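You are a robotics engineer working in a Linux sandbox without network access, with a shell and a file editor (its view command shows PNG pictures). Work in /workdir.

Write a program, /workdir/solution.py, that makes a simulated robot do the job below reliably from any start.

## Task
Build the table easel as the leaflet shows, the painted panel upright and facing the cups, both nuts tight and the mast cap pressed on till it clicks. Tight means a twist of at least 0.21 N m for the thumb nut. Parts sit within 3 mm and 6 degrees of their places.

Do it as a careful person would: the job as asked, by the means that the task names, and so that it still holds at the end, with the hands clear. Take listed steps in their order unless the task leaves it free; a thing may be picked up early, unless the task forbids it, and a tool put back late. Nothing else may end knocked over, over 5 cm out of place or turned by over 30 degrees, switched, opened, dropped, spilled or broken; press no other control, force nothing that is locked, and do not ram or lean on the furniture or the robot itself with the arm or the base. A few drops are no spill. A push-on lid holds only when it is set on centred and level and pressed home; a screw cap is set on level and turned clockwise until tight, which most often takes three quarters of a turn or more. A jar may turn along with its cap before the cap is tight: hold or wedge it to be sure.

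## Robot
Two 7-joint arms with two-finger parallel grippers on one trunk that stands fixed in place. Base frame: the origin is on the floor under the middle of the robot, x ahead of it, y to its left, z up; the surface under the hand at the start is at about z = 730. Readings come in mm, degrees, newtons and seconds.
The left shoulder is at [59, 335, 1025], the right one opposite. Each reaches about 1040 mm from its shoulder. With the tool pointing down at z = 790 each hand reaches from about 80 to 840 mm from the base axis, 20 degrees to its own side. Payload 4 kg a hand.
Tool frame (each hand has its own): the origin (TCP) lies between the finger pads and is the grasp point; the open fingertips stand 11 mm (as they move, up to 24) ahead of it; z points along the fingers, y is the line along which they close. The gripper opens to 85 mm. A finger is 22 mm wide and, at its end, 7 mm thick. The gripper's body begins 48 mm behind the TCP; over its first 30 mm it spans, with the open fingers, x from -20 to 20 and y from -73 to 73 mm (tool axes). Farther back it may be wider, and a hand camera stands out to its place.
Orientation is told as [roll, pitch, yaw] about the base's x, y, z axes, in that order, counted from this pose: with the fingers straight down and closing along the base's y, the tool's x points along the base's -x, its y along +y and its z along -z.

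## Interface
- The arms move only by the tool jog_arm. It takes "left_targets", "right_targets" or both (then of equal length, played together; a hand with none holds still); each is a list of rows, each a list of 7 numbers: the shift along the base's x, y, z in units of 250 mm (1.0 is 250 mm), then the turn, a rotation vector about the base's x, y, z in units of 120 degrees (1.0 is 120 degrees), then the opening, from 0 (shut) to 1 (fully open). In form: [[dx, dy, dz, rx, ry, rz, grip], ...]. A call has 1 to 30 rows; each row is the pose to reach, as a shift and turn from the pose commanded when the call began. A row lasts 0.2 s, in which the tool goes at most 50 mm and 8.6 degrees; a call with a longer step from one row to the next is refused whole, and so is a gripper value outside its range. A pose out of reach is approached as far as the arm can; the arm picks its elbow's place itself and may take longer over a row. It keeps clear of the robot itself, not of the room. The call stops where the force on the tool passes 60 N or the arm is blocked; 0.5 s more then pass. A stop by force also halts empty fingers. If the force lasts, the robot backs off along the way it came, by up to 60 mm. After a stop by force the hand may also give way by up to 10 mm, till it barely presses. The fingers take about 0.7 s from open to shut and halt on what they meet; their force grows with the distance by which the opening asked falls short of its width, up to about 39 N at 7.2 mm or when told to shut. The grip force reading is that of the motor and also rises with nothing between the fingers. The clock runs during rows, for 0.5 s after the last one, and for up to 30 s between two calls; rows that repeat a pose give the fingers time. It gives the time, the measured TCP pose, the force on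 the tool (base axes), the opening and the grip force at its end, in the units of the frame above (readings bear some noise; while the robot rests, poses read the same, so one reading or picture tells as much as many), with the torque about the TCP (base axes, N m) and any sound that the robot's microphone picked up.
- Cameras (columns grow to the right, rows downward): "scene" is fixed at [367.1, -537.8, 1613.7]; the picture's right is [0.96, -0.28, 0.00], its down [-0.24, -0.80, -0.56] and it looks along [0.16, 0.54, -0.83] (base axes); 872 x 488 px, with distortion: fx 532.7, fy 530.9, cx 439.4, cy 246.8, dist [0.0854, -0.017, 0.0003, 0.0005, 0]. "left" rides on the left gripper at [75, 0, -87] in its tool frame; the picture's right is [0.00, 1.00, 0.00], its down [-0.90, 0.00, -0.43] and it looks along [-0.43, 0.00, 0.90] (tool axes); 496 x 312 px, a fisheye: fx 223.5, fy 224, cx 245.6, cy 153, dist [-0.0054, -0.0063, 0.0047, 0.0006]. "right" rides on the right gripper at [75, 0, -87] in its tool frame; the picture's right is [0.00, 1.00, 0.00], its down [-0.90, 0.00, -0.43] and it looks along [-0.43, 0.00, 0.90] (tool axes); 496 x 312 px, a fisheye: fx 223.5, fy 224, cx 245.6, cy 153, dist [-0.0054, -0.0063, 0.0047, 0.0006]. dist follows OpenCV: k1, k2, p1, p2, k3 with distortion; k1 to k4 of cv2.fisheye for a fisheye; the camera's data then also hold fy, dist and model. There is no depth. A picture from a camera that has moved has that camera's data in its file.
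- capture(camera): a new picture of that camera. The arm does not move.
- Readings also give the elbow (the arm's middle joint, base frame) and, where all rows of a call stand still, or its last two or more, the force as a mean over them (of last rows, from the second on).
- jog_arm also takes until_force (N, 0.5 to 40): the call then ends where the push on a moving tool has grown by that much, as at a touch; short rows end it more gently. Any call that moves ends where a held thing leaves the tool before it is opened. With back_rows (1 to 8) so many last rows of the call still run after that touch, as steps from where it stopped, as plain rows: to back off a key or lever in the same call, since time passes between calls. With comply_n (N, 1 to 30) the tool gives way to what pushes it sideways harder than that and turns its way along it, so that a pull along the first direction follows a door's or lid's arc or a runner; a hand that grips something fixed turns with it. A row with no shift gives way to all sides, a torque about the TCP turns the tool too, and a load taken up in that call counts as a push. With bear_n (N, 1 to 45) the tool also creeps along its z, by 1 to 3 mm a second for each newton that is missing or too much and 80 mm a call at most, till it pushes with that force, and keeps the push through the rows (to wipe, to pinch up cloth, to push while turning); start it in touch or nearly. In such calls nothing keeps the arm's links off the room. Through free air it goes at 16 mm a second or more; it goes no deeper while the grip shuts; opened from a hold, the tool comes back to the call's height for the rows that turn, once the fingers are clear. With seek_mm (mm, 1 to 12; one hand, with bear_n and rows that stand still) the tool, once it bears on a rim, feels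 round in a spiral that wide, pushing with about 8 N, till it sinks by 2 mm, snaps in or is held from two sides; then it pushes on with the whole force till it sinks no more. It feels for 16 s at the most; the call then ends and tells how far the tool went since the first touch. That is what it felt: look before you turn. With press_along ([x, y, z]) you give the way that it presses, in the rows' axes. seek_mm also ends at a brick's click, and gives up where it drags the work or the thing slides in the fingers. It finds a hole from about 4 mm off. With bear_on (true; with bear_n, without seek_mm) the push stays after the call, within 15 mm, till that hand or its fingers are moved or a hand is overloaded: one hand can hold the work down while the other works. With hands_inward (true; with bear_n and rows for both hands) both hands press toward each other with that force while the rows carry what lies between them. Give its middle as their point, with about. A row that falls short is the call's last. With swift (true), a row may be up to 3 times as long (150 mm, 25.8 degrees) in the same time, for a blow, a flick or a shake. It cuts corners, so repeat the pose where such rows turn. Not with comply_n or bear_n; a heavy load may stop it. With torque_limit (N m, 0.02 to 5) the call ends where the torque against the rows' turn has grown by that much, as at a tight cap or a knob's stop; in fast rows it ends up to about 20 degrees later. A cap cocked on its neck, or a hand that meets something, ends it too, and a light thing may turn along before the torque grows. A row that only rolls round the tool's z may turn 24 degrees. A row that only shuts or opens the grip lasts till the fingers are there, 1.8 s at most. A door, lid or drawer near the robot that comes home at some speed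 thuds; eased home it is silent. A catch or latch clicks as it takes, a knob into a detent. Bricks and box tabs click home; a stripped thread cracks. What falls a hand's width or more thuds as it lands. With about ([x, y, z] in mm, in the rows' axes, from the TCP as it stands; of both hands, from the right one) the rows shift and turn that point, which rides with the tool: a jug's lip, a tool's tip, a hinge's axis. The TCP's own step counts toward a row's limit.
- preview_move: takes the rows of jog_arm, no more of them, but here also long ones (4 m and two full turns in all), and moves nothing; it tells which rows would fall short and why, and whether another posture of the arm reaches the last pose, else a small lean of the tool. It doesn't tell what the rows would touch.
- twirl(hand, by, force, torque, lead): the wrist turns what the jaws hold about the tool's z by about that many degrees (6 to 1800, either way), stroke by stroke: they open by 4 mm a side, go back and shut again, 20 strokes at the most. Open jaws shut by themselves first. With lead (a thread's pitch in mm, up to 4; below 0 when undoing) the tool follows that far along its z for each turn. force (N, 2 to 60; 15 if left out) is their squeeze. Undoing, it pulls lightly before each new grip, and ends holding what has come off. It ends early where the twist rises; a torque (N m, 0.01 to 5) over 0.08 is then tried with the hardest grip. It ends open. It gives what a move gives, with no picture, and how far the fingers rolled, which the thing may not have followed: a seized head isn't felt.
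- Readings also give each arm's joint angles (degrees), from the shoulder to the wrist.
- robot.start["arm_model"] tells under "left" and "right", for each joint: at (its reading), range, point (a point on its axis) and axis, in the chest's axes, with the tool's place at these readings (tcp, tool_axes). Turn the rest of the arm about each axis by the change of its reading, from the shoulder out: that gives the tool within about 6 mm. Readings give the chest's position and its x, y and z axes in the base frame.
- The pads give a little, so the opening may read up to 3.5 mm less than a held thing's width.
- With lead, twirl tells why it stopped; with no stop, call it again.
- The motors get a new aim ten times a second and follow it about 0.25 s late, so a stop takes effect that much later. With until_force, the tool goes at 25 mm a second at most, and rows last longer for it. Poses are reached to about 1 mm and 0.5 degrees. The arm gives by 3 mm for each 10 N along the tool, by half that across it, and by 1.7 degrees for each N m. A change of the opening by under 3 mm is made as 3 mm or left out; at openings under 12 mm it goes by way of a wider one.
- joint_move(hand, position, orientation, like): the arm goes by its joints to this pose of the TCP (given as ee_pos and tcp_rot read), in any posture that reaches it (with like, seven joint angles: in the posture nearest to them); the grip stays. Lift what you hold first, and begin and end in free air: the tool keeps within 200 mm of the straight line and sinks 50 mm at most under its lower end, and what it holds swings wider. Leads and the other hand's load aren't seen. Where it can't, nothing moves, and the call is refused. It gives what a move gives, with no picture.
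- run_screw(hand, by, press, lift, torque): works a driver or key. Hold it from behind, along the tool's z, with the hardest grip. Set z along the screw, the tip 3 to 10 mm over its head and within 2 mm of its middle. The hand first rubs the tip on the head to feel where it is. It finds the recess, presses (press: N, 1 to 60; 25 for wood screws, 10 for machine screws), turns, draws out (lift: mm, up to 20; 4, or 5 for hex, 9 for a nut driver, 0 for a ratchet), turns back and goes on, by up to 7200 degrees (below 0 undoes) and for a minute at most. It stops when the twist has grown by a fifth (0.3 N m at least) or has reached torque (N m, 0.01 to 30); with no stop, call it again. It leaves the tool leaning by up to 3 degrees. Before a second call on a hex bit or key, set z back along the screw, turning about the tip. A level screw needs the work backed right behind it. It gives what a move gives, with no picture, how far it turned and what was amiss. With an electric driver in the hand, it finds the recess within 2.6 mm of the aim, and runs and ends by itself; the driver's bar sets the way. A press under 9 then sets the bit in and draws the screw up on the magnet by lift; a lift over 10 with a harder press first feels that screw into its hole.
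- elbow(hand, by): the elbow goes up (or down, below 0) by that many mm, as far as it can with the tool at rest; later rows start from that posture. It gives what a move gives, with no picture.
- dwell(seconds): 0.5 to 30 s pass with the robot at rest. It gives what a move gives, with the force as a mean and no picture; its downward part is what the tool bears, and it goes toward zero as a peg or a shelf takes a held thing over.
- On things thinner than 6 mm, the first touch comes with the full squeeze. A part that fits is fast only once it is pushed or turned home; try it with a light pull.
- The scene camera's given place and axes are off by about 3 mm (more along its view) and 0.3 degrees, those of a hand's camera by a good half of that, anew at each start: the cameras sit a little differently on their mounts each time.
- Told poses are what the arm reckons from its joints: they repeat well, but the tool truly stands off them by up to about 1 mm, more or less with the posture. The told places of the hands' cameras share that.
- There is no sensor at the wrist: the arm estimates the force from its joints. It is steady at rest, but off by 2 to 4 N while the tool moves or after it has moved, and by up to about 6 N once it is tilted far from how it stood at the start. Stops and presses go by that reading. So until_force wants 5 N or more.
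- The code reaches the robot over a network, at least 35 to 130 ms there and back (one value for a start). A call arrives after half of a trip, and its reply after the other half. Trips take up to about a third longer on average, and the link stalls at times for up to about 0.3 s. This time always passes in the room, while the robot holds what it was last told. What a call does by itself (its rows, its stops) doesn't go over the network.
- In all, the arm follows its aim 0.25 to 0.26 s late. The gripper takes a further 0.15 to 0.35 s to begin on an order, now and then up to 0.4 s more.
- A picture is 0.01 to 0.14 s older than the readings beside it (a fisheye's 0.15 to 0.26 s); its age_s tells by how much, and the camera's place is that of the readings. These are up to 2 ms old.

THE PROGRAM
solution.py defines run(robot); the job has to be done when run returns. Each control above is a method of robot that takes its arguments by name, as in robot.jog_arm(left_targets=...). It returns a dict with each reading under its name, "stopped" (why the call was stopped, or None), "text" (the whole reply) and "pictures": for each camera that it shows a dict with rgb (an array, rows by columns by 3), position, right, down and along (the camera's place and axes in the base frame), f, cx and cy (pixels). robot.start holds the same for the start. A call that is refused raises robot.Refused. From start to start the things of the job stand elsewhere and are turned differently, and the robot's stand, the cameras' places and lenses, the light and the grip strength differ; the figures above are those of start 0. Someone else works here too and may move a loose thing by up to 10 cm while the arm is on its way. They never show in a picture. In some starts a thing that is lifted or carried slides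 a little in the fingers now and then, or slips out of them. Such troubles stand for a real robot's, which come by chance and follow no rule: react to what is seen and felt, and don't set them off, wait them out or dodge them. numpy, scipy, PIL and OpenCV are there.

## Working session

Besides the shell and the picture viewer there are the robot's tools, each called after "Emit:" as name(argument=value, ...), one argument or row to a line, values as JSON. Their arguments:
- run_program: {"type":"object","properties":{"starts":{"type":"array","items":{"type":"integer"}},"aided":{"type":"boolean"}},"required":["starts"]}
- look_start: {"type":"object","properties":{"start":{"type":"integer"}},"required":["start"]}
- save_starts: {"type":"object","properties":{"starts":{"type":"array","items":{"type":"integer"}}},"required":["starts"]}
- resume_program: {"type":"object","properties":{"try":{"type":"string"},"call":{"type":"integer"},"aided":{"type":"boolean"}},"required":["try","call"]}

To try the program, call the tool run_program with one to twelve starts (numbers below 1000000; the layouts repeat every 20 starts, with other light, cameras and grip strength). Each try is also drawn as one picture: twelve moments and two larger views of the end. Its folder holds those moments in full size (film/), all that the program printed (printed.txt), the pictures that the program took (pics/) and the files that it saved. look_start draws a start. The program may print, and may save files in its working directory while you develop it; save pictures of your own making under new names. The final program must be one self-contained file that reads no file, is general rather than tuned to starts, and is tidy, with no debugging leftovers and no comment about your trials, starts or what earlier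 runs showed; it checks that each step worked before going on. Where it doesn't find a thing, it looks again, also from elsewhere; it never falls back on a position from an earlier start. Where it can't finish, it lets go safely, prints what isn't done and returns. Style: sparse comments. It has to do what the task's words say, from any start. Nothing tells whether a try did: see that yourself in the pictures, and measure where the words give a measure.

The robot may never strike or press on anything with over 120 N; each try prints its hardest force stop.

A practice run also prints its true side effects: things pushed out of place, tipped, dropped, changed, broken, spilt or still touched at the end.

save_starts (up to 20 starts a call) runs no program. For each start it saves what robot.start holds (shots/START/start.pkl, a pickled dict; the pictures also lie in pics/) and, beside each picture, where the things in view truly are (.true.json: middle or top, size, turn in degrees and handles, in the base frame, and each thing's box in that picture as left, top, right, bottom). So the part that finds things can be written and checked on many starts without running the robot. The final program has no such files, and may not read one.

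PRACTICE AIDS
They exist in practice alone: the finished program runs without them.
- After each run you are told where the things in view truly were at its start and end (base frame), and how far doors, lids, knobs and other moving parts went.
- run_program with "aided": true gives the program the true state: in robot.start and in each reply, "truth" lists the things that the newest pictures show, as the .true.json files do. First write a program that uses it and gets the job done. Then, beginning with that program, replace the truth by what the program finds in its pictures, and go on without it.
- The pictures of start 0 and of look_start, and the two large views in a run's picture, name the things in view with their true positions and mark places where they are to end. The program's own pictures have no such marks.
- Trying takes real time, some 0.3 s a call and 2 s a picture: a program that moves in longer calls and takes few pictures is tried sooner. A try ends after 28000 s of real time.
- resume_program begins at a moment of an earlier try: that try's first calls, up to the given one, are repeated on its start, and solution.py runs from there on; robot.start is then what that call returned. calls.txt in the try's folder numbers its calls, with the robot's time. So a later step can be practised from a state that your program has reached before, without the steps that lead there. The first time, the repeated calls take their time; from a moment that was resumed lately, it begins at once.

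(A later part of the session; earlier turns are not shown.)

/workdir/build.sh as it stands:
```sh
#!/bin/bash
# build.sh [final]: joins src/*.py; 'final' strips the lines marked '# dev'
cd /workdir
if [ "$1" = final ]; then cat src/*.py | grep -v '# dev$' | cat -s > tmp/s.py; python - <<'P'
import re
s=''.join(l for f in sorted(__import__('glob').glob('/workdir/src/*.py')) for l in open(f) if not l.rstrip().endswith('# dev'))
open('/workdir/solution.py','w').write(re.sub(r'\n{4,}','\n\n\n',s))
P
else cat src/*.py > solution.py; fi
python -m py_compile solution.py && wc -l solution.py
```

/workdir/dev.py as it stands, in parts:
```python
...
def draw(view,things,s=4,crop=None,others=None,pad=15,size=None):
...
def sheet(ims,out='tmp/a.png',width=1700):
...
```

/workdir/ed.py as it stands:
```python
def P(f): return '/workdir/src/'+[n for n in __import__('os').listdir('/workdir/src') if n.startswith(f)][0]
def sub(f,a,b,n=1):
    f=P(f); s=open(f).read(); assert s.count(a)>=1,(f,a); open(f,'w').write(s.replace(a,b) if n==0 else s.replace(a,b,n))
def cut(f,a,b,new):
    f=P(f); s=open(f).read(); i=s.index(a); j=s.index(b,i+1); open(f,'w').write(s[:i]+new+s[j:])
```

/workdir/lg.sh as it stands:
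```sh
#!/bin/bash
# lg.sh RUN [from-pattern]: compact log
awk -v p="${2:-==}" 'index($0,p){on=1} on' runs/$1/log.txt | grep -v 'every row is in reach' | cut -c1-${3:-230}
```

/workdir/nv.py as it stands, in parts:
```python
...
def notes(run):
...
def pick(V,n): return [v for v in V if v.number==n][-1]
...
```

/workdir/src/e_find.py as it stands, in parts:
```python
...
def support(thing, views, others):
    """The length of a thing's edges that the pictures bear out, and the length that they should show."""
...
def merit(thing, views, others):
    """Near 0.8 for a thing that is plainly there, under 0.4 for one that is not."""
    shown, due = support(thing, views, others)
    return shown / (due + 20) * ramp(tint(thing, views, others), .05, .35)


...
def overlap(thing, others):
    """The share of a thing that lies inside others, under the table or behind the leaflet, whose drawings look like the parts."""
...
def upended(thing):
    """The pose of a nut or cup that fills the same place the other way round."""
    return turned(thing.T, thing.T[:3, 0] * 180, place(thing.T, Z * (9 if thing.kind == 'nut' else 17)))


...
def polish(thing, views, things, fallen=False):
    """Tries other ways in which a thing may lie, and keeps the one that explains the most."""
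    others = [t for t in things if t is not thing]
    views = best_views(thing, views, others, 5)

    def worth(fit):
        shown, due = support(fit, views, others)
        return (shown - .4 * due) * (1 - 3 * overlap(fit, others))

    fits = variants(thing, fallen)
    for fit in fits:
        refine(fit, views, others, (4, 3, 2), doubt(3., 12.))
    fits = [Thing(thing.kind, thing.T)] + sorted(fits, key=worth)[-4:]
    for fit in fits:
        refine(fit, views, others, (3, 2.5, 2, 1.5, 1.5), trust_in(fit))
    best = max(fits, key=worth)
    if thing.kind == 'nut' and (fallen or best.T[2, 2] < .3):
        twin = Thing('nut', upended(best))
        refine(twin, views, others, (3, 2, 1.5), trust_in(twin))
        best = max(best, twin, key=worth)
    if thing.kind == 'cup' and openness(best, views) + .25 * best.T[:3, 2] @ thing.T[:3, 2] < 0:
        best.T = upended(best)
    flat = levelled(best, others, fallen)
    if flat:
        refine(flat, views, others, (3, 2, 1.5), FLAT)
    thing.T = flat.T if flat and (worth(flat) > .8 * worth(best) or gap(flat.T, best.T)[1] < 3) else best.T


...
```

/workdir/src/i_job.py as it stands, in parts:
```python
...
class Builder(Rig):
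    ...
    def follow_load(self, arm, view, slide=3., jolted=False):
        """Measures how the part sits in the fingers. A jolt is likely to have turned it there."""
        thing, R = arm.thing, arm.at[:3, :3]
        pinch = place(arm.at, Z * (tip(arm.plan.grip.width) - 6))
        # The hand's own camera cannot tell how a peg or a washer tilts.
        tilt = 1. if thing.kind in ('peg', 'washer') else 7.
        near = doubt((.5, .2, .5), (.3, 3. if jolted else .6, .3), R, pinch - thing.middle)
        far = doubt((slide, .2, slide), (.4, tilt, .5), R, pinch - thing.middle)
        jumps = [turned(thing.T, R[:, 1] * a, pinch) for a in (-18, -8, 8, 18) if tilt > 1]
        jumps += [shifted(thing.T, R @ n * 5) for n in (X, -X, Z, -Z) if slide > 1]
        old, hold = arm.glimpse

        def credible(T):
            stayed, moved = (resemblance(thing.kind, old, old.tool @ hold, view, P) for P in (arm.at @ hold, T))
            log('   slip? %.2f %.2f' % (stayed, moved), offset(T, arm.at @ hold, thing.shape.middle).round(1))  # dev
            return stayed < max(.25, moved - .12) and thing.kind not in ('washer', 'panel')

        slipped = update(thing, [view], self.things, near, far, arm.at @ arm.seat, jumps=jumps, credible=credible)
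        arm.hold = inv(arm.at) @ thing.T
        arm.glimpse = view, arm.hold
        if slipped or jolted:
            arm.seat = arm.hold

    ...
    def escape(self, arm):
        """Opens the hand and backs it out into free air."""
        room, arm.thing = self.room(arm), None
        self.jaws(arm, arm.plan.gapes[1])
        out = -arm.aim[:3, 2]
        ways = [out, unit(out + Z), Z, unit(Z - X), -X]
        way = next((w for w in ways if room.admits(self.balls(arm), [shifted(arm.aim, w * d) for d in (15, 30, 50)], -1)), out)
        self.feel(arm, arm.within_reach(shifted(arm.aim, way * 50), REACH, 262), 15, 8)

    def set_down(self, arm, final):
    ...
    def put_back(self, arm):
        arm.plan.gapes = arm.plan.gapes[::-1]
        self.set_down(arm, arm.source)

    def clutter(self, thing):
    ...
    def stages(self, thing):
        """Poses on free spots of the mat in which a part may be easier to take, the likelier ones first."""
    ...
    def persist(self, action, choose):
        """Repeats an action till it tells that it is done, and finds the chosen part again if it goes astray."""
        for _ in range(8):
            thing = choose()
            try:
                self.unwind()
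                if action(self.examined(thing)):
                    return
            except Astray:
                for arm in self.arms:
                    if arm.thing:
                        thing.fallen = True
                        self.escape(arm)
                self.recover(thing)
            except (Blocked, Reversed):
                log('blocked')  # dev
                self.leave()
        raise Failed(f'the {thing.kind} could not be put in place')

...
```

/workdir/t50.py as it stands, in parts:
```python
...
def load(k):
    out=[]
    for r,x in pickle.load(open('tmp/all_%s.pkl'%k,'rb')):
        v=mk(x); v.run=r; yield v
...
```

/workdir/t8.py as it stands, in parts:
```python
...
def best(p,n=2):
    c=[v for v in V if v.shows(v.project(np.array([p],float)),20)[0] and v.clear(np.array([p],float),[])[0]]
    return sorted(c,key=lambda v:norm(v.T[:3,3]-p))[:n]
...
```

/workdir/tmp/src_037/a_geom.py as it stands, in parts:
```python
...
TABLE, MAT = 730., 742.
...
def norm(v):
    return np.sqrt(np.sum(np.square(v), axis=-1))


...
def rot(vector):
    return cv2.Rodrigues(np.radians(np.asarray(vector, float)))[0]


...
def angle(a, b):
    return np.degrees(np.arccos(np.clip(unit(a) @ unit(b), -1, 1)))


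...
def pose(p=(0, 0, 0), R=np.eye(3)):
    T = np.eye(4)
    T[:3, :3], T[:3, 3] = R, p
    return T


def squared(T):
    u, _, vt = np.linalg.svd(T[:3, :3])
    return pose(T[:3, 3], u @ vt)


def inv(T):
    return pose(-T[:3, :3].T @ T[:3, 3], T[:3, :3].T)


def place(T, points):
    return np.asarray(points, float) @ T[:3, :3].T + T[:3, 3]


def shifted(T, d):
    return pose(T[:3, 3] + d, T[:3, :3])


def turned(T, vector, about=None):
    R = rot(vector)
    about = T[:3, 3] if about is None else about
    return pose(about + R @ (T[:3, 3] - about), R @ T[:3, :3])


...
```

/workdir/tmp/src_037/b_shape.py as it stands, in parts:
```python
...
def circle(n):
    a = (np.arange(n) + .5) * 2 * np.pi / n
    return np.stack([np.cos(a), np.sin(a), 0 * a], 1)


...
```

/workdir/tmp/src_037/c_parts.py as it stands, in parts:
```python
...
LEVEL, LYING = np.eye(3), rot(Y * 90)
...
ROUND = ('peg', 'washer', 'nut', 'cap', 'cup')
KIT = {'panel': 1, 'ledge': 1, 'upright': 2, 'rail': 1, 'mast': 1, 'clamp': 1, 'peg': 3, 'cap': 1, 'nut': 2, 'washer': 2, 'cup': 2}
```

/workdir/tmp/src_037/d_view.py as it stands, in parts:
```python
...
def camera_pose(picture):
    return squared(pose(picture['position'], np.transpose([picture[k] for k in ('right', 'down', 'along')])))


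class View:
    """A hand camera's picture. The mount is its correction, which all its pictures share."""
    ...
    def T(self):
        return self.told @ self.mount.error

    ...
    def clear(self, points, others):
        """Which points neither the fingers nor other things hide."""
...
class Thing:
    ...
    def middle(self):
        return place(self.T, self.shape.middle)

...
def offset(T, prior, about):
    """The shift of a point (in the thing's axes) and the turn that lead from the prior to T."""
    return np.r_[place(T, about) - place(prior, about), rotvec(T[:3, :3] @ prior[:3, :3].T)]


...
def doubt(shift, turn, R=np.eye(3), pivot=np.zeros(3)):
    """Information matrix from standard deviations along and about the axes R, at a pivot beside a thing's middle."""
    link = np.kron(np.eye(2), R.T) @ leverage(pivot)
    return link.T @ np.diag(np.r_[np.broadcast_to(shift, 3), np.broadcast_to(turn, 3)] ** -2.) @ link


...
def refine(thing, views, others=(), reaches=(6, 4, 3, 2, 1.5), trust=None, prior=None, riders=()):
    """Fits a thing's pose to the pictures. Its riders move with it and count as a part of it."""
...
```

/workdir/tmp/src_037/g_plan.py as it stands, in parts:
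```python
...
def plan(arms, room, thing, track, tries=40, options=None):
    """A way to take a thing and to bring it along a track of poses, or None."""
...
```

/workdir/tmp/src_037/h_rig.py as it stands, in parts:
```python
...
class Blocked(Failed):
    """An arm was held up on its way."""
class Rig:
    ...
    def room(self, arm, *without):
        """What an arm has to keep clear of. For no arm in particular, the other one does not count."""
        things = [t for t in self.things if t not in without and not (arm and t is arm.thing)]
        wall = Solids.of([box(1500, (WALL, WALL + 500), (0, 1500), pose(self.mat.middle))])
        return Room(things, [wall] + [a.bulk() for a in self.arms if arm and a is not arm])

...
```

```bash
cd /workdir && grep -n "def route" -A34 src/f_arm.py; ls t*.py | tr '\n' ' '; grep -l follow_load t*.py; cat > t60.py <<'E'
from nv import *
V=notes('037_start110'); ims=[]
for ns in ((148,149),(148,149,150),(163,),(178,)):
    vs=[pick(V,n) for n in ns]; t=vs[-1].focus[0]; things=[x for x in vs[-1].things if x is not t]
    for R in (LEVEL,rot(X*180)):
        f=Thing('cap',pose(np.array([461,289,753.])-R@t.shape.middle,R)); refine(f,vs,things,(4,3,2,1.5),doubt((3.,3.,.3),10.))
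        print(ns,round(angle(f.T[:3,2],Z)),f.middle.round(),merit(f,vs,things).round(2),support(f,vs,things).round())
    if len(ns)==3: ims+=[draw(v,[f],crop=[f],others=things,pad=12,size=400).copy() for v in vs]
sheet(ims)
E
python t60.py
```

```text
167:    def route(self, q, A, B, balls, room, then=()):
168-        """A clear way from A to B over whatever stands between, and the last posture once it has gone on through `then`."""
169-        onward = chain([B, *then])
170-        ends = self.stretch(A), self.stretch(B)
171-        for out, spin in itertools.product((0, 70), (0, min(SIDES, key=lambda s: len(glide(A, B, s))))):
172-            blind, (C, D) = 0, (backed(T, out) for T in (A, B))
173-            for rise in (0, 40, 90, 150, 220, 290):
174-                c, d = (shifted(T, Z * max(0, min(C[2, 3], D[2, 3]) + rise - T[2, 3])) for T in (C, D))
175-                up, down = ([T for P, Q in zip(leg, leg[1:]) if gap(P, Q)[0] for T in between(P, Q, 45)] for leg in ((A, C, c), (d, D, B)))
176-                path = up + up[-1:] + glide(c, d, spin) + [d] * bool(down) + down
177-                path = [self.within_reach(T, max(REACH - 15, *ends), min(300, *ends)) for T in path]
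178-                path = chain([A, *path], 49.5, 8.5)
179-                fine = np.array(chain([A, *path], 16, 4.2))
180-                away = np.min([norm(fine[:, :3, 3] - T[:3, 3]) + 80 * norm(norm(fine[:, :3, :3] - T[:3, :3])) for T in (A, B)], 0)
181-                if room.admits(balls, fine, np.minimum(away / 4, 11)):
182-                    end = self.takes(q, path, room)
183-                    if end is not None and onward:
184-                        end = self.takes(end, onward, room)
185-                    if end is not None:
186-                        return path, end
187-                    blind += 1
188-                    if blind > 1:
189-                        break
190-        return None, None
t1.py t10.py t11.py t12.py t13.py t14.py t15.py t2.py t20.py t21.py t22.py t23.py t24.py t25.py t26.py t27.py t28.py t29.py t3.py t30.py t31.py t32.py t33.py t34.py t35.py t4.py t40.py t41.py t42.py t43.py t44.py t45.py t46.py t47.py t48.py t49.py t5.py t50.py t51.py t52.py t53.py t54.py t55.py t56.py t57.py t6.py t60.py t7.py t8.py t9.py trial.py trial_chaos.py truth.py t13.py
t24.py
t27.py
(148, 149) 6 [460. 289. 753.] 0.26 [ 60. 211.]
(148, 149) 179 [462. 289. 752.] 0.75 [311. 394.]
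(148, 149, 150) 8 [462. 289. 753.] 0.35 [117. 315.]
(148, 149, 150) 178 [462. 289. 752.] 0.73 [441. 584.]
(163,) 2 [461. 289. 753.] 0.33 [ 48. 125.]
(163,) 178 [461. 289. 753.] 0.71 [147. 186.]
(178,) 0 [462. 288. 753.] 0.33 [29. 69.]
(178,) 175 [461. 289. 753.] 0.81 [144. 158.]
```

```bash
cd /workdir && python - <<'E'
from ed import *
sub('e','''    """The pose of a nut or cup that fills the same place the other way round."""
    return turned(thing.T, thing.T[:3, 0] * 180, place(thing.T, Z * (9 if thing.kind == 'nut' else 17)))''','''    """The pose of a round part that fills much the same place the other way round."""
    return turned(thing.T, thing.T[:3, 0] * 180, place(thing.T, Z * {'nut': 9, 'cap': 5.6, 'cup': 17}[thing.kind]))''')
sub('e','''    if thing.kind == 'nut' and (fallen or best.T[2, 2] < .3):
        twin = Thing('nut', upended(best))''','''    if thing.kind in ('nut', 'cap') and (fallen or best.T[2, 2] < .3):
        twin = Thing(thing.kind, upended(best))''')
sub('i','''        room, arm.thing = self.room(arm), None
''','''        room = self.room(arm)
        arm.thing.fallen, arm.thing = True, None
''')
sub('i','''                    if arm.thing:
                        thing.fallen = True
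                        self.escape(arm)''','''                    if arm.thing:
                        self.escape(arm)''')
sub('i','''        arm.plan.gapes = arm.plan.gapes[::-1]
        self.set_down(arm, arm.source)
''','''        """Sets the held part down where it came from or, failing that, on the open mat."""
        thing, arm.plan.gapes = arm.thing, [arm.plan.gapes[0]] * 2
        foot = np.r_[place(arm.source, thing.shape.middle)[:2], place(arm.source, thing.shape.hull)[:, 2].min()]
        spots = [foot] + [np.r_[place(T, thing.shape.middle)[:2], MAT] for T in self.stages(thing)[:5] if thing.kind != 'panel']
        for final in (shifted(arm.source, spot - foot) for spot in spots):
            with contextlib.suppress(Blocked):
                self.set_down(arm, final)
            if not arm.thing:
                thing.fallen |= thing.kind in ROUND
                return
        raise Blocked(f'the {thing.kind} could not be set down')
''')
sub('i',"jumps += [shifted(thing.T, R @ n * 5) for n in (X, -X, Z, -Z) if slide > 1]","jumps += [shifted(thing.T, R @ n[[0, 2, 1]]) for n in (*circle(4) * 5, *circle(8) * 9) if slide > 1]")
E
grep -n "fallen" src/*.py | cut -c1-170; cat t27.py; ./build.sh
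```

```text
src/d_view.py:163:        self.views, self.checked, self.fallen = [], False, False
src/e_find.py:241:def variants(thing, fallen):
src/e_find.py:244:    turns = {'ledge': [y * 15, y * -15, Z * 180], 'rail': [y * a for a in (20, -20, 90, -90, 180) if fallen or (rot(y * a) @ z)[2] > -.4],
src/e_find.py:247:        turns = [Z * 180] + [z * 90] * fallen
src/e_find.py:250:        turns = [rotvec(swing(z, axis)) for axis in axes if fallen or axis[2] > -.3]
src/e_find.py:260:def levelled(thing, things, fallen=False):
src/e_find.py:269:        up = unit(unit(Z - R[:, 2] * R[2, 2]) - R[:, 2] * .14 * (thing.kind == 'peg' and (fallen or thing.fallen)))
src/e_find.py:278:def polish(thing, views, things, fallen=False):
src/e_find.py:287:    fits = variants(thing, fallen)
src/e_find.py:294:    if thing.kind in ('nut', 'cap') and (fallen or best.T[2, 2] < .3):
src/e_find.py:300:    flat = levelled(best, others, fallen)
src/e_find.py:316:def search(chart, kind, count, things, fallen=False, rests=None):
src/e_find.py:322:    rests = rests or RESTS[kind][0] + RESTS[kind][1] * fallen
src/e_find.py:335:            polish(thing, chart.views, things, fallen)
src/e_find.py:349:    """Like search, for a fallen thing that leans on something or has landed on the easel."""
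src/h_rig.py:292:        for fallen in (False, True):
src/h_rig.py:296:                        self.vantage(place(self.mat.T, [x, y, 0]), 250, self.views[-6:] if fallen else ())
src/h_rig.py:297:                    self.take_stock(fallen)
src/h_rig.py:305:    def take_stock(self, fallen=False):
src/h_rig.py:309:                self.things += search(chart, kind, count, self.things, fallen)
src/h_rig.py:325:            polish(thing, thing.views, self.things, thing.fallen)
src/h_rig.py:332:                polish(thing, views or earlier, self.things, thing.fallen)
src/h_rig.py:336:        """Finds a thing again that has been moved or has fallen."""
src/h_rig.py:338:        # One that has not fallen may still stand about where it stood.
src/h_rig.py:339:        self.things = others + [Thing(thing.kind, thing.T)] * bool(not thing.fallen or thing.kind == 'panel' and thing.T[2, 3] < MAT + 50)
src/h_rig.py:340:        last = thing.middle * [1, 1, 0] + Z * MAT if thing.fallen else thing.middle
src/h_rig.py:351:                found, hints = search(chart, thing.kind, 1, others, thing.fallen), chart.hints[:1]
src/h_rig.py:352:                if not found and thing.fallen and len(views) > 2 and thing.kind != 'panel':
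src/i_job.py:287:        arm.thing.fallen, arm.thing = True, None
src/i_job.py:314:                thing.fallen |= thing.kind in ROUND
src/i_job.py:359:                thing.fallen |= thing.kind == 'peg'
src/i_job.py:363:        thing.fallen = True
src/i_job.py:588:        doubtful = thing.fallen or thing.kind in ('nut', 'cap', 'cup') or not levelled(thing, self.things)
src/i_job.py:590:            self.inspect(thing, 1 if thing.T[2, 2] > .98 and not thing.fallen else 2)
src/i_job.py:627:                missing.fallen = True
src/i_job.py:731:                due, thing.fallen = thing.T, True
# pegs: take fit, then held fits with the new model, starting from the take's estimate
import dev
from nv import *
dev.log=lambda *a: print('      ',*a) if 'moved' in a[0] else None
class R: pass
for run in sys.argv[1:]:
    V=notes(run); st=pickle.load(open('shots/0/start.pkl','rb')); r=R(); r.start=st; print(run); seat=None; c=0
    for v in V:
        b=v.before
        if not b or not any(t.kind=='peg' for t in v.focus[:9]) or v.tag not in('take','sight','probe'): continue
        B=Builder(r); B.note=lambda *a:None; B.things=[Thing(k,squared(T)) for k,T in b['things']]; B.fitted={k:B.things[i] for k,i in b['fitted'].items()}; B.mat,B.base=B.things[:2]
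        f=[t for t in v.focus if t.kind=='peg'][0]
        tr=min([q for q in v.truth if 'peg' in q['name']],key=lambda q:norm(f.middle-q['centre']))
        if v.tag=='take':
            t=min([t for t in B.things if t.kind=='peg'],key=lambda t:norm(t.middle-f.middle)); B.confirm(t,v); seat=None; c=0
            print(v.number,'take',(t.middle-tr['centre']).round(1),'m%.2f'%merit(t,[v],B.things)); continue
        c+=1
        if c>4: continue
        a=B.arms[0]; a.at=v.tool; a.thing=t=B.things[b['held']]; seat=b['seat'] if seat is None else seat; a.seat=seat; a.plan=R(); a.plan.grip=R(); a.plan.grip.width=b['width']
        t.T=a.at@a.seat; pr=t.middle
        B.follow_load(a,v)
        print(v.number,v.tag,'prior',(pr-tr['centre']).round(1),'new',(t.middle-tr['centre']).round(1),'pivot %.1f'%offset(inv(a.at)@t.T,seat,np.zeros(3))[4],'tilt %.0f/%d'%(angle(t.T[:3,2],-Z),tr['tilt']),'m%.2f'%merit(t,[v],B.things))
2821 solution.py
```

```bash
cd /workdir; head -c 600 runs/037_start110/pics/$(ls runs/037_start110/pics | grep json | tail -1); echo; cat > t61.py <<'E'
# replay the first follow_load after each grip with the present code; prints where it differs from the run's
import dev, glob, json
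from nv import *
said=[]
dev.log=lambda *a: said.append(a)
class R: pass
st=pickle.load(open('shots/0/start.pkl','rb')); r=R(); r.start=st
for run in sys.argv[1:]:
    V=notes(run); take=None
    fs=[f for f in sorted(glob.glob('runs/%s/pics/*.png'%run),key=lambda f:int(os.path.basename(f).split('_')[0])) if not os.path.basename(f).startswith('000')]
    for v in V:
        b=v.before
        if v.tag=='take': take=v.number
        if v.tag not in('sight','stage') or take is None or not b or not b['held']: continue
        B=Builder(r); B.things=[Thing(k,squared(T)) for k,T in b['things']]
        a=B.arms[0]; a.at=v.tool; a.thing=t=B.things[b['held']]; a.seat=b['seat']; a.plan=R(); a.plan.grip=R(); a.plan.grip.width=b['width']
        if t.kind in('panel','washer'): take=None; continue
        pic=json.load(open(fs[take+1][:-3]+'json')); pic['rgb']=cv2.imread(fs[take+1])[...,::-1].copy()
        pic={k:np.array(x) if isinstance(x,list) else x for k,x in pic.items()}; pic.setdefault('f',pic.get('fx'))
        g=v.mount.grey; old=View(pic,camera_pose(pic)@inv(inv(v.tool)@v.told),v.width,v.mount); v.mount.grey=g
        a.hold=inv(a.at)@t.T; a.glimpse=old,a.hold; was=t.T; said.clear(); take=None
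        B.follow_load(a,v)
        d=offset(t.T,v.focus[0].T,t.shape.middle)
        if norm(d[:3])>.7 or norm(d[3:])>1.5: print(run[-3:],v.number,t.kind,'old',offset(v.focus[0].T,was,t.shape.middle).round(1),'m%.2f'%merit(v.focus[0],[v],[x for x in B.things if x is not t]),'new',offset(t.T,was,t.shape.middle).round(1),'m%.2f'%merit(t,[v],B.things),[s[0] for s in said],flush=True)
E
time python t61.py $(ls runs | grep -E '^(028|030|037)_start') 2>&1 | cut -c1-200 | tail -20; cat tmp/o1.txt tmp/o2.txt | cut -c1-150 | sed 's/\[(61[01], 5[456], 76[78], 0)\]//; s/blk \[[^]]*\]//'
```

```text
{"position": [436.9, 224.1, 1102.3], "right": [0.6984, 0.7157, 0.0054], "down": [0.5399, -0.5318, 0.6524], "along": [0.4699, -0.4527, -0.7579], "f": 223.5, "cx": 245.6, "cy": 153.0, "fy": 224.0, "dist": [-0.0054, -0.0063, 0.0047, 0.0006], "model": "fisheye", "age_s": 0.189}
114 78 nut old [ -27.7  -14.6 -206.    -0.1   -0.1    0.6] m0.68 new [ 0.3  0.2  0.5 -0.1  0.5 -0. ] m0.74 []
114 86 mast old [  3.5 -12.5 -65.4  10.1  14.1   0.1] m0.74 new [ 0.1 -0.1  0.  -0.1 -0.  -0. ] m0.72 []
114 92 peg old [-46.9  -0.7  -4.8  -0.9  90.1  -0.1] m0.75 new [ 0.   0.2  0.2  0.   0.3 -0.4] m0.71 []
114 107 clamp old [-26.6  -3.5 -88.    7.7   9.9   0.1] m0.69 new [-0.1 -0.1 -0.   0.   0.1 -0.2] m0.77 []
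114 115 cap old [-28.6  15.6 -87.    0.1   0.1   0. ] m0.62 new [ 0.5 -0.3  1.  -0.   0.  -0. ] m0.61 []
114 126 cup old [ 82.2  36.5 -24.8   0.1   8.1  -0.2] m0.69 new [ 0.2  0.2  0.4 -0.1 -0.2 -0. ] m0.54 []
114 134 cup old [ 82.3 -35.9 -24.3  -0.1   7.9  -0. ] m0.56 new [-0.   0.2  0.1  0.2 -0.5  0. ] m0.52 []
115 14 upright old [-14.1  90.6 -42.    0.1  -0.1  -0.3] m0.57 new [ 0.1  0.1 -0.1 -0.  -0.4 -0. ] m0.68 []
115 20 upright old [-14.4 -89.  -41.6  -0.3   0.1   0.1] m0.74 new [ 0.2  0.  -1.1  0.  -0.9  0. ] m0.76 []
115 26 peg old [ 55.1   0.  -23.5  -0.2 -90.    0. ] m0.57 new [-0.1  0.  -0.2  0.  -0.  -0.1] m0.77 []
115 33 peg old [ 54.5  -0.6 -23.6   0.5 -89.9  -0.1] m0.57 new [ 0.5 -0.2  0.8  0.  -0.4  0. ] m0.61 []
115 47 rail old [  -0.3  125.5 -205.7    0.1    0.1   -0.1] m0.02 new [-0.  -0.1  0.1  0.1 -0.   0.1] m0.78 []
115 63 nut old [ -32.4  -11.1 -205.9   -0.3   -0.3   -0.1] m0.53 new [ 0.1  0.   0.1  0.1  0.1 -0. ] m0.67 []
115 79 nut old [ -29.5   16.4 -206.2   -0.2   -0.2    0.1] m0.47 new [ 0.2 -0.4  0.3  0.2  0.1 -0. ] m0.72 []
115 87 mast old [  5.7 -12.9 -65.    9.8  14.2  -0.1] m0.79 new [-0.2  0.   0.5  0.2  0.1 -0. ] m0.65 []
115 93 peg old [-47.3  -0.2  -5.2  -0.9  89.7   0. ] m0.79 new [-0.9  0.4 -0.4  0.  -0.1 -0.2] m0.63 ['   slip? 0.43 0.49']
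115 112 clamp old [  1.7  32.3 -87.8   8.1  10.2   0.5] m0.68 new [-0.1 -0.1  0.2  0.4  0.1  0.1] m0.68 []
115 119 cap old [-28.2  17.3 -87.7  -0.    0.2   0.3] m0.68 new [ 0.3 -0.2  0.5  0.   0.1 -0. ] m0.49 []
115 130 cup old [ 82.8  35.3 -24.2   0.    8.1  -0. ] m0.77 new [ 0.2  0.3  0.4  0.4 -0.5  0.1] m0.66 []
115 136 cup old [ 81.7 -37.2 -24.2  -0.1   8.    0. ] m0.66 new [-0.   0.2  0.2  0.6 -1.   0.1] m0.54 ['   slip? 0.59 0.33']
0 1 34 s  L [(768, 105, 731, 30)] cap [0]  ['cup 4.0 tilt 0/0']
1 1 37 s  L [(747, 4, 731, 30)] cap [4]  []
2 1 32 s [(612, 54, 768, 0)] L [(778, 62, 731, 29)] cap [0]  []
3 1 36 s  L [(791, 140, 731, 30)] cap [90]  []
4 1 50 s  L [(775, 86, 731, 30)] cap [3]  []
5 1 50 s  L [(764, 118, 731, 29)] cap [0]  []
6 1 50 s  L [(775, 33, 731, 30)] cap [0]  []
7 1 51 s  L [(753, 112, 731, 30)] cap [90]  []
8 1 49 s  L [(742, 155, 731, 30)] cap [0]  []
10 1 35 s  L [(765, 59, 731, 29)] cap [89]  ['cup 2.2 tilt 86/90', 'cup 1.6 tilt 27/22']
11 1 38 s  L [(750, 43, 731, 30)] cap [0]  []
12 1 33 s  L [(781, 27, 731, 30)] cap [89]  ['cup 1.0 tilt 5/0']
13 1 38 s  L [(796, 14, 731, 30)] cap [89]  ['clamp 2.3 tilt 5/6']
14 1 54 s  L [(801, 53, 731, 30)] cap [0]  ['cup 0.7 tilt 32/27', 'cup 2.9 tilt 179/0', 'mast 2.6 tilt 90/9
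15 1 48 s  L [(756, 109, 731, 30)] cap [0]  []
16 1 49 s  L [(780, -37, 730, 29)] cap [0]  ['cup 372.1 tilt 1/90']
17 1 50 s  L [(786, 36, 731, 30)] cap [0]  ['cup 3.7 tilt 169/0']
18 1 51 s  L [(784, 78, 731, 30)] cap [3]  ['cup 1.7 tilt 179/0']
real	5m30.456s
user	3m30.402s
sys	0m2.308s
```

```bash
cd /workdir && sed -i "s/v.focus\[0\]/v.things[b['held']]/g" t61.py && cat t10.py | head -40; head -12 dev.py; python - <<'E'
import json
for q in json.load(open('shots/16/pics/000_scene.true.json')) if True else []:
    if isinstance(q,dict) and 'cup' in q['name']: print(q['centre'],q.get('tilt'))
E
```

```text
from dev import *
import dev
NAMES={'upright':'upright','washer':'washer','cup':'cup','peg':'peg','ledge':'ledge','rail':'rail','short mast':'mast','painted':'panel','clamp':'clamp','nut':'nut','cap':'cap'}
for n in map(int,sys.argv[1:]):
    t0=time.time(); V=survey(n); O=origin(V[0]); dev.LOG=open('tmp/log%d.txt'%n,'w')
    c=Chart(V[:2],(200,900),(-600,700),[],5.)
    mat=landmark(c,'mat',[],np.arange(-8,9,2.)); mat.T[2,3]=MAT; things=[mat]
    calibrate(things,V,[doubt((10,10,.1),(.01,.01,3))],(6,4,3,2,1.5))
    for v in V: v.mount.patch=place(mat.T,grid((-160,160),(-425,425),14,0.).reshape(-1,3)); v.grey=v.mat_colour()
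    x,y=mat.middle[:2]; area=(x-260,x+330),(y-540,y+560)
    things+=[landmark(Chart(V,*area,things,5.),'base',things,np.arange(-20,21,3.))]
    calibrate(things,V,[doubt((10,10,.1),(.01,.01,3)),doubt((10,10,.2),(.01,.01,3))],(3,2,1.5))
    c=Chart(V,*area,things,4.); t1=time.time()
    things+=[landmark(c,'leaflet',things,np.arange(-40,41,2.))]
    things+=search(c,'panel',1,things)
    calibrate(things,V,[FLAT if t.kind in('mat','base','block','leaflet') else doubt(3.,8.) for t in things],(3,2,1.5))
    c=Chart(V,*area,things)
    for k,m in list(KIT.items())[1:]: things+=search(c,k,m,things)
    things+=search(c,'block',1,things)
    calibrate(things,V,[FLAT if t.kind in('mat','base','block','leaflet') else doubt(3.,.5) for t in things],(3,2,2,1.5))
    T={}
    for v in V:
        for t in v.truth: T[([b for a,b in NAMES.items() if a in t['name']][0],tuple(t['centre']))]=t
    bad=[]
    for (k,p),t in T.items():
        m=min([q for q in things if q.kind==k] or [mat],key=lambda q:norm(q.middle-p)); e=norm(m.middle-p); tilt=angle(m.T[:3,2],Z)
        yaw=np.degrees(np.arctan2(m.T[1,0],m.T[0,0]))
        if e>2 or abs(tilt-t['tilt'])>4: bad.append('%s %.1f tilt %d/%d'%(k,e,tilt,t['tilt']))
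        elif k in('ledge','clamp','panel') and abs((yaw-t['yaw']-90+180)%360-180)>8: bad.append('%s yaw %d/%d'%(k,yaw,t['yaw']))
    g=lambda k:[(*(q.T[:3,3]-O).round().astype(int).tolist(),int(angle(q.T[:3,2],Z))) for q in things if q.kind==k]
    print(n,'%.0f %.0f s'%(t1-t0,time.time()-t1),g('base'),'L',g('leaflet'),'cap',[q[3] for q in g('cap')],'blk',g('block'),bad,flush=True)
    pickle.dump(([(t.kind,t.T) for t in things],[v.mount.error for v in V[:2]]),open('tmp/things%d.pkl'%n,'wb'))
import glob,pickle,sys,time,os
os.environ.setdefault('OPENBLAS_NUM_THREADS','1')
exec(''.join(open(f).read() for f in sorted(glob.glob('/workdir/src/*.py'))))
np.set_printoptions(precision=2,suppress=True,linewidth=190)
CAM=pose(EYE,np.array([[0,1,0],[-.9037,0,-.4281],[-.4281,0,.9037]]).T)
def views_of(path):
    P=pickle.load(open(path,'rb')); M={'left':Mount(),'right':Mount()}; out=[]; fs={}
    names=sorted(glob.glob(os.path.dirname(path)+'/pics/*.png'))[-len(P):]
    for c,name in zip(P,names+[None]*99):
        if c['model']!='fisheye': out.append(None); continue
        if 'hands' in c: h=c['cam']; p,R,w=c['hands'][h]; tool=pose(p,R)
        else:
```

```bash
cd /workdir && grep "^cup" tmp/log16.txt; grep "^cup\|^leaflet" runs/030_start96/log.txt | head -5; grep leaflet tmp/log16.txt; (python t61.py $(ls runs | grep -E '^(028|030)_start' | head -18) > tmp/r1.txt 2>&1 & python t61.py $(ls runs | grep -E '^(028|030|037)_start' | tail -18) > tmp/r2.txt 2>&1; wait); cat tmp/r1.txt tmp/r2.txt | sed 's/  */ /g' | cut -c1-190 | head -30
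```

```text
cup (0.71, 0.91, 568, -315, 758, 1, True) (0.2, 0.58, 582, 25, 760, 89, False) (0.02, 0.57, 584, 16, 756, 78, False) (-0.09, 0.58, 585, 58, 750, 80, False)
leaflet 0.7 [946.37  38.54 858.24]
cup (0.64, 0.83, 569, -314, 758, 2, True) (0.59, 0.58, 846, -65, 748, 85, True) (0.12, 0.54, 496, 390, 754, 76, False)
leaflet 0.54 [948.29  21.14 858.24]
102 22 cup old [-0.1 2.5 0.2 -7.4 0. -2. ] m0.62 new [ -0.1 2.8 0.3 -10.9 0. -2.8] m0.60 [' slip? 0.11 0.22', ' moved']
110 134 cap old [ 0.1 -0.4 -5.5 -12.7 -3.4 -0.1] m0.37 new [ 0.5 -2.5 -8. 1.8 0.2 -0. ] m0.42 [' slip? 0.11 0.10', ' moved']
```

```bash
cd /workdir && cat > t60.py <<'E'
from nv import *
import glob
for run in sorted(os.listdir('runs')):
    if run[:3] not in('028','030','037'): continue
    with open('runs/%s/states.pkl'%run,'rb') as f: pass
    with open('runs/%s/notes.pkl'%run,'rb') as f: d=pickle.load(f)
    things=[Thing(k,T) for k,T,_ in d['things']]; L=[t for t in things if t.kind=='leaflet']
    if not L: print(run,'no leaflet'); continue
    for t in things:
        if t.kind in KIT:
            loc=place(inv(L[0].T),place(t.T,t.shape.hull))
            if loc[:,0].max()>-25 and abs(loc[:,1]).min()<260: print(run,t.kind,t.middle.round(),loc[:,0].max().round(),loc[:,1].mean().round(),overlap(t,L))
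E
python t60.py; grep -n "^cup" runs/02[456]_start{16,56,76}/log.txt 2>/dev/null | cut -c1-220 | head
```

```text
028_start82 cup [745. 255. 748.] -16.0 98.0 0.0
028_start85 rail [623. 451. 753.] -4.0 339.0 0.0
028_start89 cup [782.  41. 752.] -7.0 -88.0 0.0
030_start102 cup [745. 254. 748.] -15.0 93.0 0.0
030_start96 cup [846. -65. 748.] -17.0 -97.0 0.0
037_start105 rail [622. 451. 753.] -5.0 317.0 0.0
037_start109 cup [781.  41. 752.] -7.0 -63.0 0.0
runs/024_start16/log.txt:18:cup (0.57, 0.85, 569, -314, 757, 4, True) (0.58, 0.6, 845, -65, 748, 90, False) (0.59, 0.7, 845, -65, 748, 90, True) (0.58, 0.56, 845, -65, 749, 90, False)
runs/025_start56/log.txt:16:cup (0.65, 0.84, 569, -315, 759, 1, True) (0.64, 0.61, 846, -66, 749, 85, True) (0.63, 0.57, 846, -66, 749, 85, False) (0.29, 0.54, 774, 195, 758, 58, False)
runs/026_start76/log.txt:15:cup (0.55, 0.87, 570, -315, 757, 2, True) (0.54, 0.59, 846, -65, 748, 90, False) (0.55, 0.68, 846, -65, 748, 90, True) (0.55, 0.57, 846, -65, 748, 90, False)
```

```bash
cd /workdir && bash lg.sh 037_start109 "== ('nut', 1" 170 | sed 's/  */ /g' | head -16; K=3,2 C=6 S=250 python endv.py 037 104 105 106 107 108 109 110 111 112 113 114 115
```

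```text
== ('nut', 1) t=693.4 cpu=86 mem=182
709 inspect #[87, 88] nut m0.61
 unwound left [-58. 26. -57. 74. 22. 91. 125.] [-43. 20. -29. 75. 10. 88. 136.] 2.1s (0.7615773105863625, 0.19999999999616758)
budge lift nut left w27.1 [-3.98 0.4 2.07] c16.0 (z[ 0.7 0.5 -0.5] x[0.4 0.3 0.9] s647) (z[ 0.5 0.1 -0.9] x[-0.9 0.1 -0.5] s410) [36. 41.]
734 take #[89] nut m0.73 [ 0.9 -0. 0.1 0. 0. 0. ]
 miss [-0.01 -1.18 0.69 -0.02 -0.26 0.07]
 grip 27.6 27.1 [-0.19 -0.69 0.79 -0.11 0.05 0.14] [-0.59 -0.39 0.29]
 risen 0 [ 684. -1. 1170.] [ 65. 54. 57. 36. 12. 79. -69.]
blocked
 unwound left [-34. 18. -15. 76. 5. 87. 140.] [-44. 20. -29. 75. 10. 87. 136.] 1.4s (0.787400787401223, 0.09999999999291025)
765 stage #[91] nut m0.70
 risen 0 [ 646. -29. 1170.] [ 71. 57. 69. 37. 2. 82. -68.]
 unwound left [ 71. 57. 69. 37. 2. 82. -68.] [-44. 20. -29. 75. 10. 87. 136.] 11.0s (0.8366600265340144, 0.3001162312325829)
budge lift nut left w26.9296 [ 0.01 -2. 3.54] c15.4 (z[ 0.8 0.4 -0.5] x[0.4 0.3 0.9] s620) (z[ 0.5 0. -0.9] x[-0.9 0. -0.5] s375) [36. 41.]
800 take #[92] nut m0.69 [-0.2 0.2 -0. 0. 0. 0. ]
 grip 26.9 26.9 [-0.13 -0.17 0.81 0.03 0.03 -0.1 ] [-0.03 0.13 0.31]
```

View /workdir/tmp/a.png

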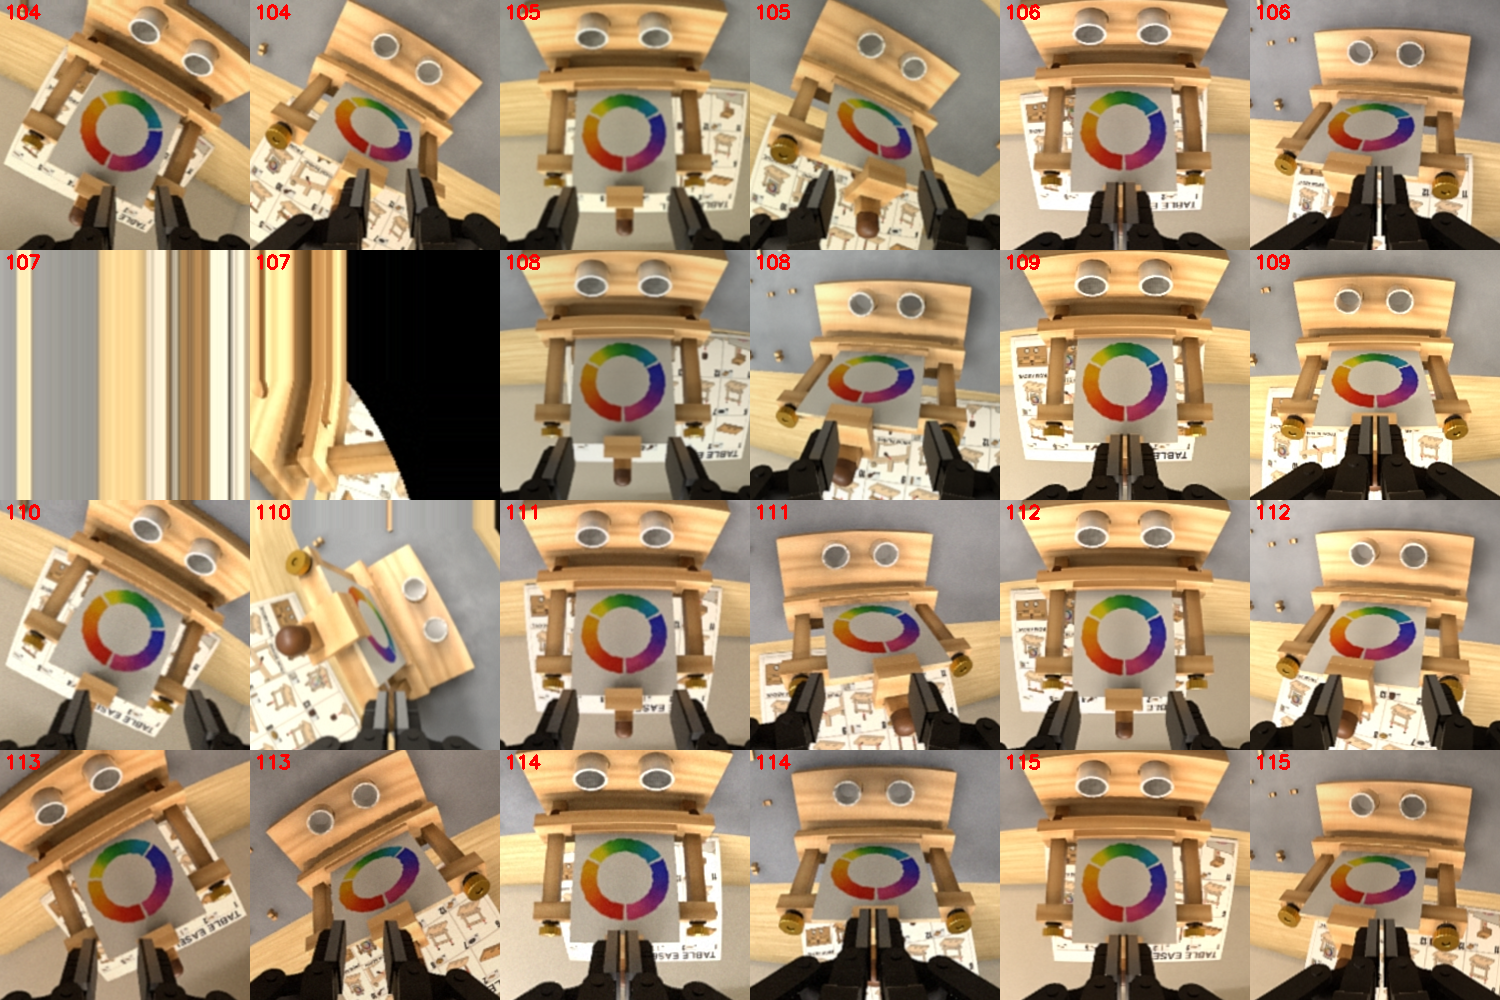

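```bash
cd /workdir && bash lg.sh 037_start109 "== ('nut', 1" 170 | sed 's/  */ /g' | head -26 | tail -10; for r in 028_start89 024_start29 026_start49; do bash lg.sh $r "== ('nut', 1" 150 | sed 's/  */ /g' | grep -m2 "plan\|budge\|restage"; done; grep "^nut" runs/037_start109/log.txt | head -3 | cut -c1-200; grep "^nut" runs/028_start89/log.txt | head -1 | cut -c1-200
```

```text
 risen 0 [ 679. -3. 1170.] [ 72. 54. 70. 48. 0. 68. -62.]
 unwound left [ 72. 54. 70. 48. 0. 68. -62.] [-43. 20. -28. 75. 9. 87. 136.] 12.0s (0.37416573867743363, 0.24487766449920476)
830 stage #[94] nut m0.66
nut (0.73, 0.59, 469, 47, 755, 89, True)
841 recover #[95, 96] nut m0.65
854 inspect #[97, 98] nut m0.64
plan ('nut', 1) left w26.7 [0. 0. 8.5] c12.8 (z[-0.5 0. -0.9] x[-0.9 -0. 0.5] s646) (z[ 0.9 -0. -0.5] x[-0.5 0. -0.9] s342) [41. 41.]
866 take #[99] nut m0.71 [ 0.1 -0.1 0. -0. 0. 0. ]
 grip 27.6 26.7 [ 0.11 0.06 -0.13 0.05 -0.31 0.18] [ 0.11 0.06 -0.23]
 slip? 0.52 0.55 [-0.1 -0. 0.3 -0.2 -2.9 0. ]
plan ('nut', 1) left w26.7 [ 0. 0. 11.] c17.7 (z[ 0.3 -0.5 -0.8] x[-0.4 0.7 -0.5] s600) (z[ 0.4 -0.2 -0.9] x[-0.7 0.4 -0.5] s507) [41. 41.]
plan ('mast', 0) left w22 [ 0. 0. 32.] c8.6 (z[-0.5 0. -0.9] x[-0.9 -0. 0.5] s657) (z[ 0.9 0. -0.5] x[-0.5 -0. -0.9] s380) [36 36]
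plan ('nut', 1) left w26.7 [ 0. 0. 11.] c13.7 (z[ 0.1 -0.5 -0.9] x[-0.2 0.8 -0.5] s621) (z[ 0.4 -0.2 -0.9] x[-0.7 0.4 -0.5] s507) (40.7, 40.7)
plan ('mast', 0) left w22 [ 0. 0. 32.] c8.6 (z[-0.5 0. -0.9] x[-0.9 -0. 0.5] s659) (z[ 0.9 -0. -0.5] x[-0.5 0. -0.9] s376) (36, 36)
plan ('nut', 1) left w26.7 [ 0. 0. 11.] c13.7 (z[ 0.1 -0.5 -0.8] x[-0.2 0.8 -0.5] s616) (z[ 0.4 -0.2 -0.9] x[-0.7 0.4 -0.5] s509) (40.7, 40.7)
plan ('mast', 0) left w22 [ 0. 0. 32.] c8.6 (z[-0.5 0. -0.9] x[-0.9 -0. 0.5] s658) (z[ 0.9 -0. -0.5] x[-0.5 -0. -0.9] s378) (36, 36)
nut (0.73, 0.84, 541, -268, 748, 1, True) (0.73, 0.82, 506, -188, 748, 0, True)
nut (0.63, 0.9, 693, 5, 748, 179, True)
nut (0.73, 0.59, 469, 47, 755, 89, True)
nut (0.81, 0.86, 506, -189, 748, 0, True) (0.82, 0.8, 541, -269, 748, 0, True)
```

```bash
cd /workdir && cat trial.py && ./build.sh && rm -rf tmp/src_040 && cp -r src tmp/src_040 && cat all13.sh && timeout 500 python t13.py 7 12 2>&1 | tail -4 | cut -c1-200
```

```text
G=globals(); G['G']=G; exec(open('/workdir/devrun.py').read(), G)
n=_START.get(round(robot.start['left_ee_pos'][0],1))
log('start',n)
2821 solution.py
#!/bin/bash
python t13.py 0 2 4 6 8 10 12 14 16 18 > tmp/p0.txt 2>&1 &
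python t13.py 1 3 5 7 9 11 13 15 17 19 > tmp/p1.txt 2>&1; wait; sort -n tmp/p0.txt tmp/p1.txt
7 [50. 50.] t854 p113 u2 cpu23 x661 w0/200 F0.83 HIT:clamp Sl[0.80.21-0.56] Sl[0.80.21-0.56] F0.95 N1
12 [-50.   0.] t839 p114 u4 cpu58 x561 R:upright F0.47 HIT:clamp HIT:cap Sr[0.8-0.21-0.56] Sr[0.80.22-0.56] F0.95 N1
```

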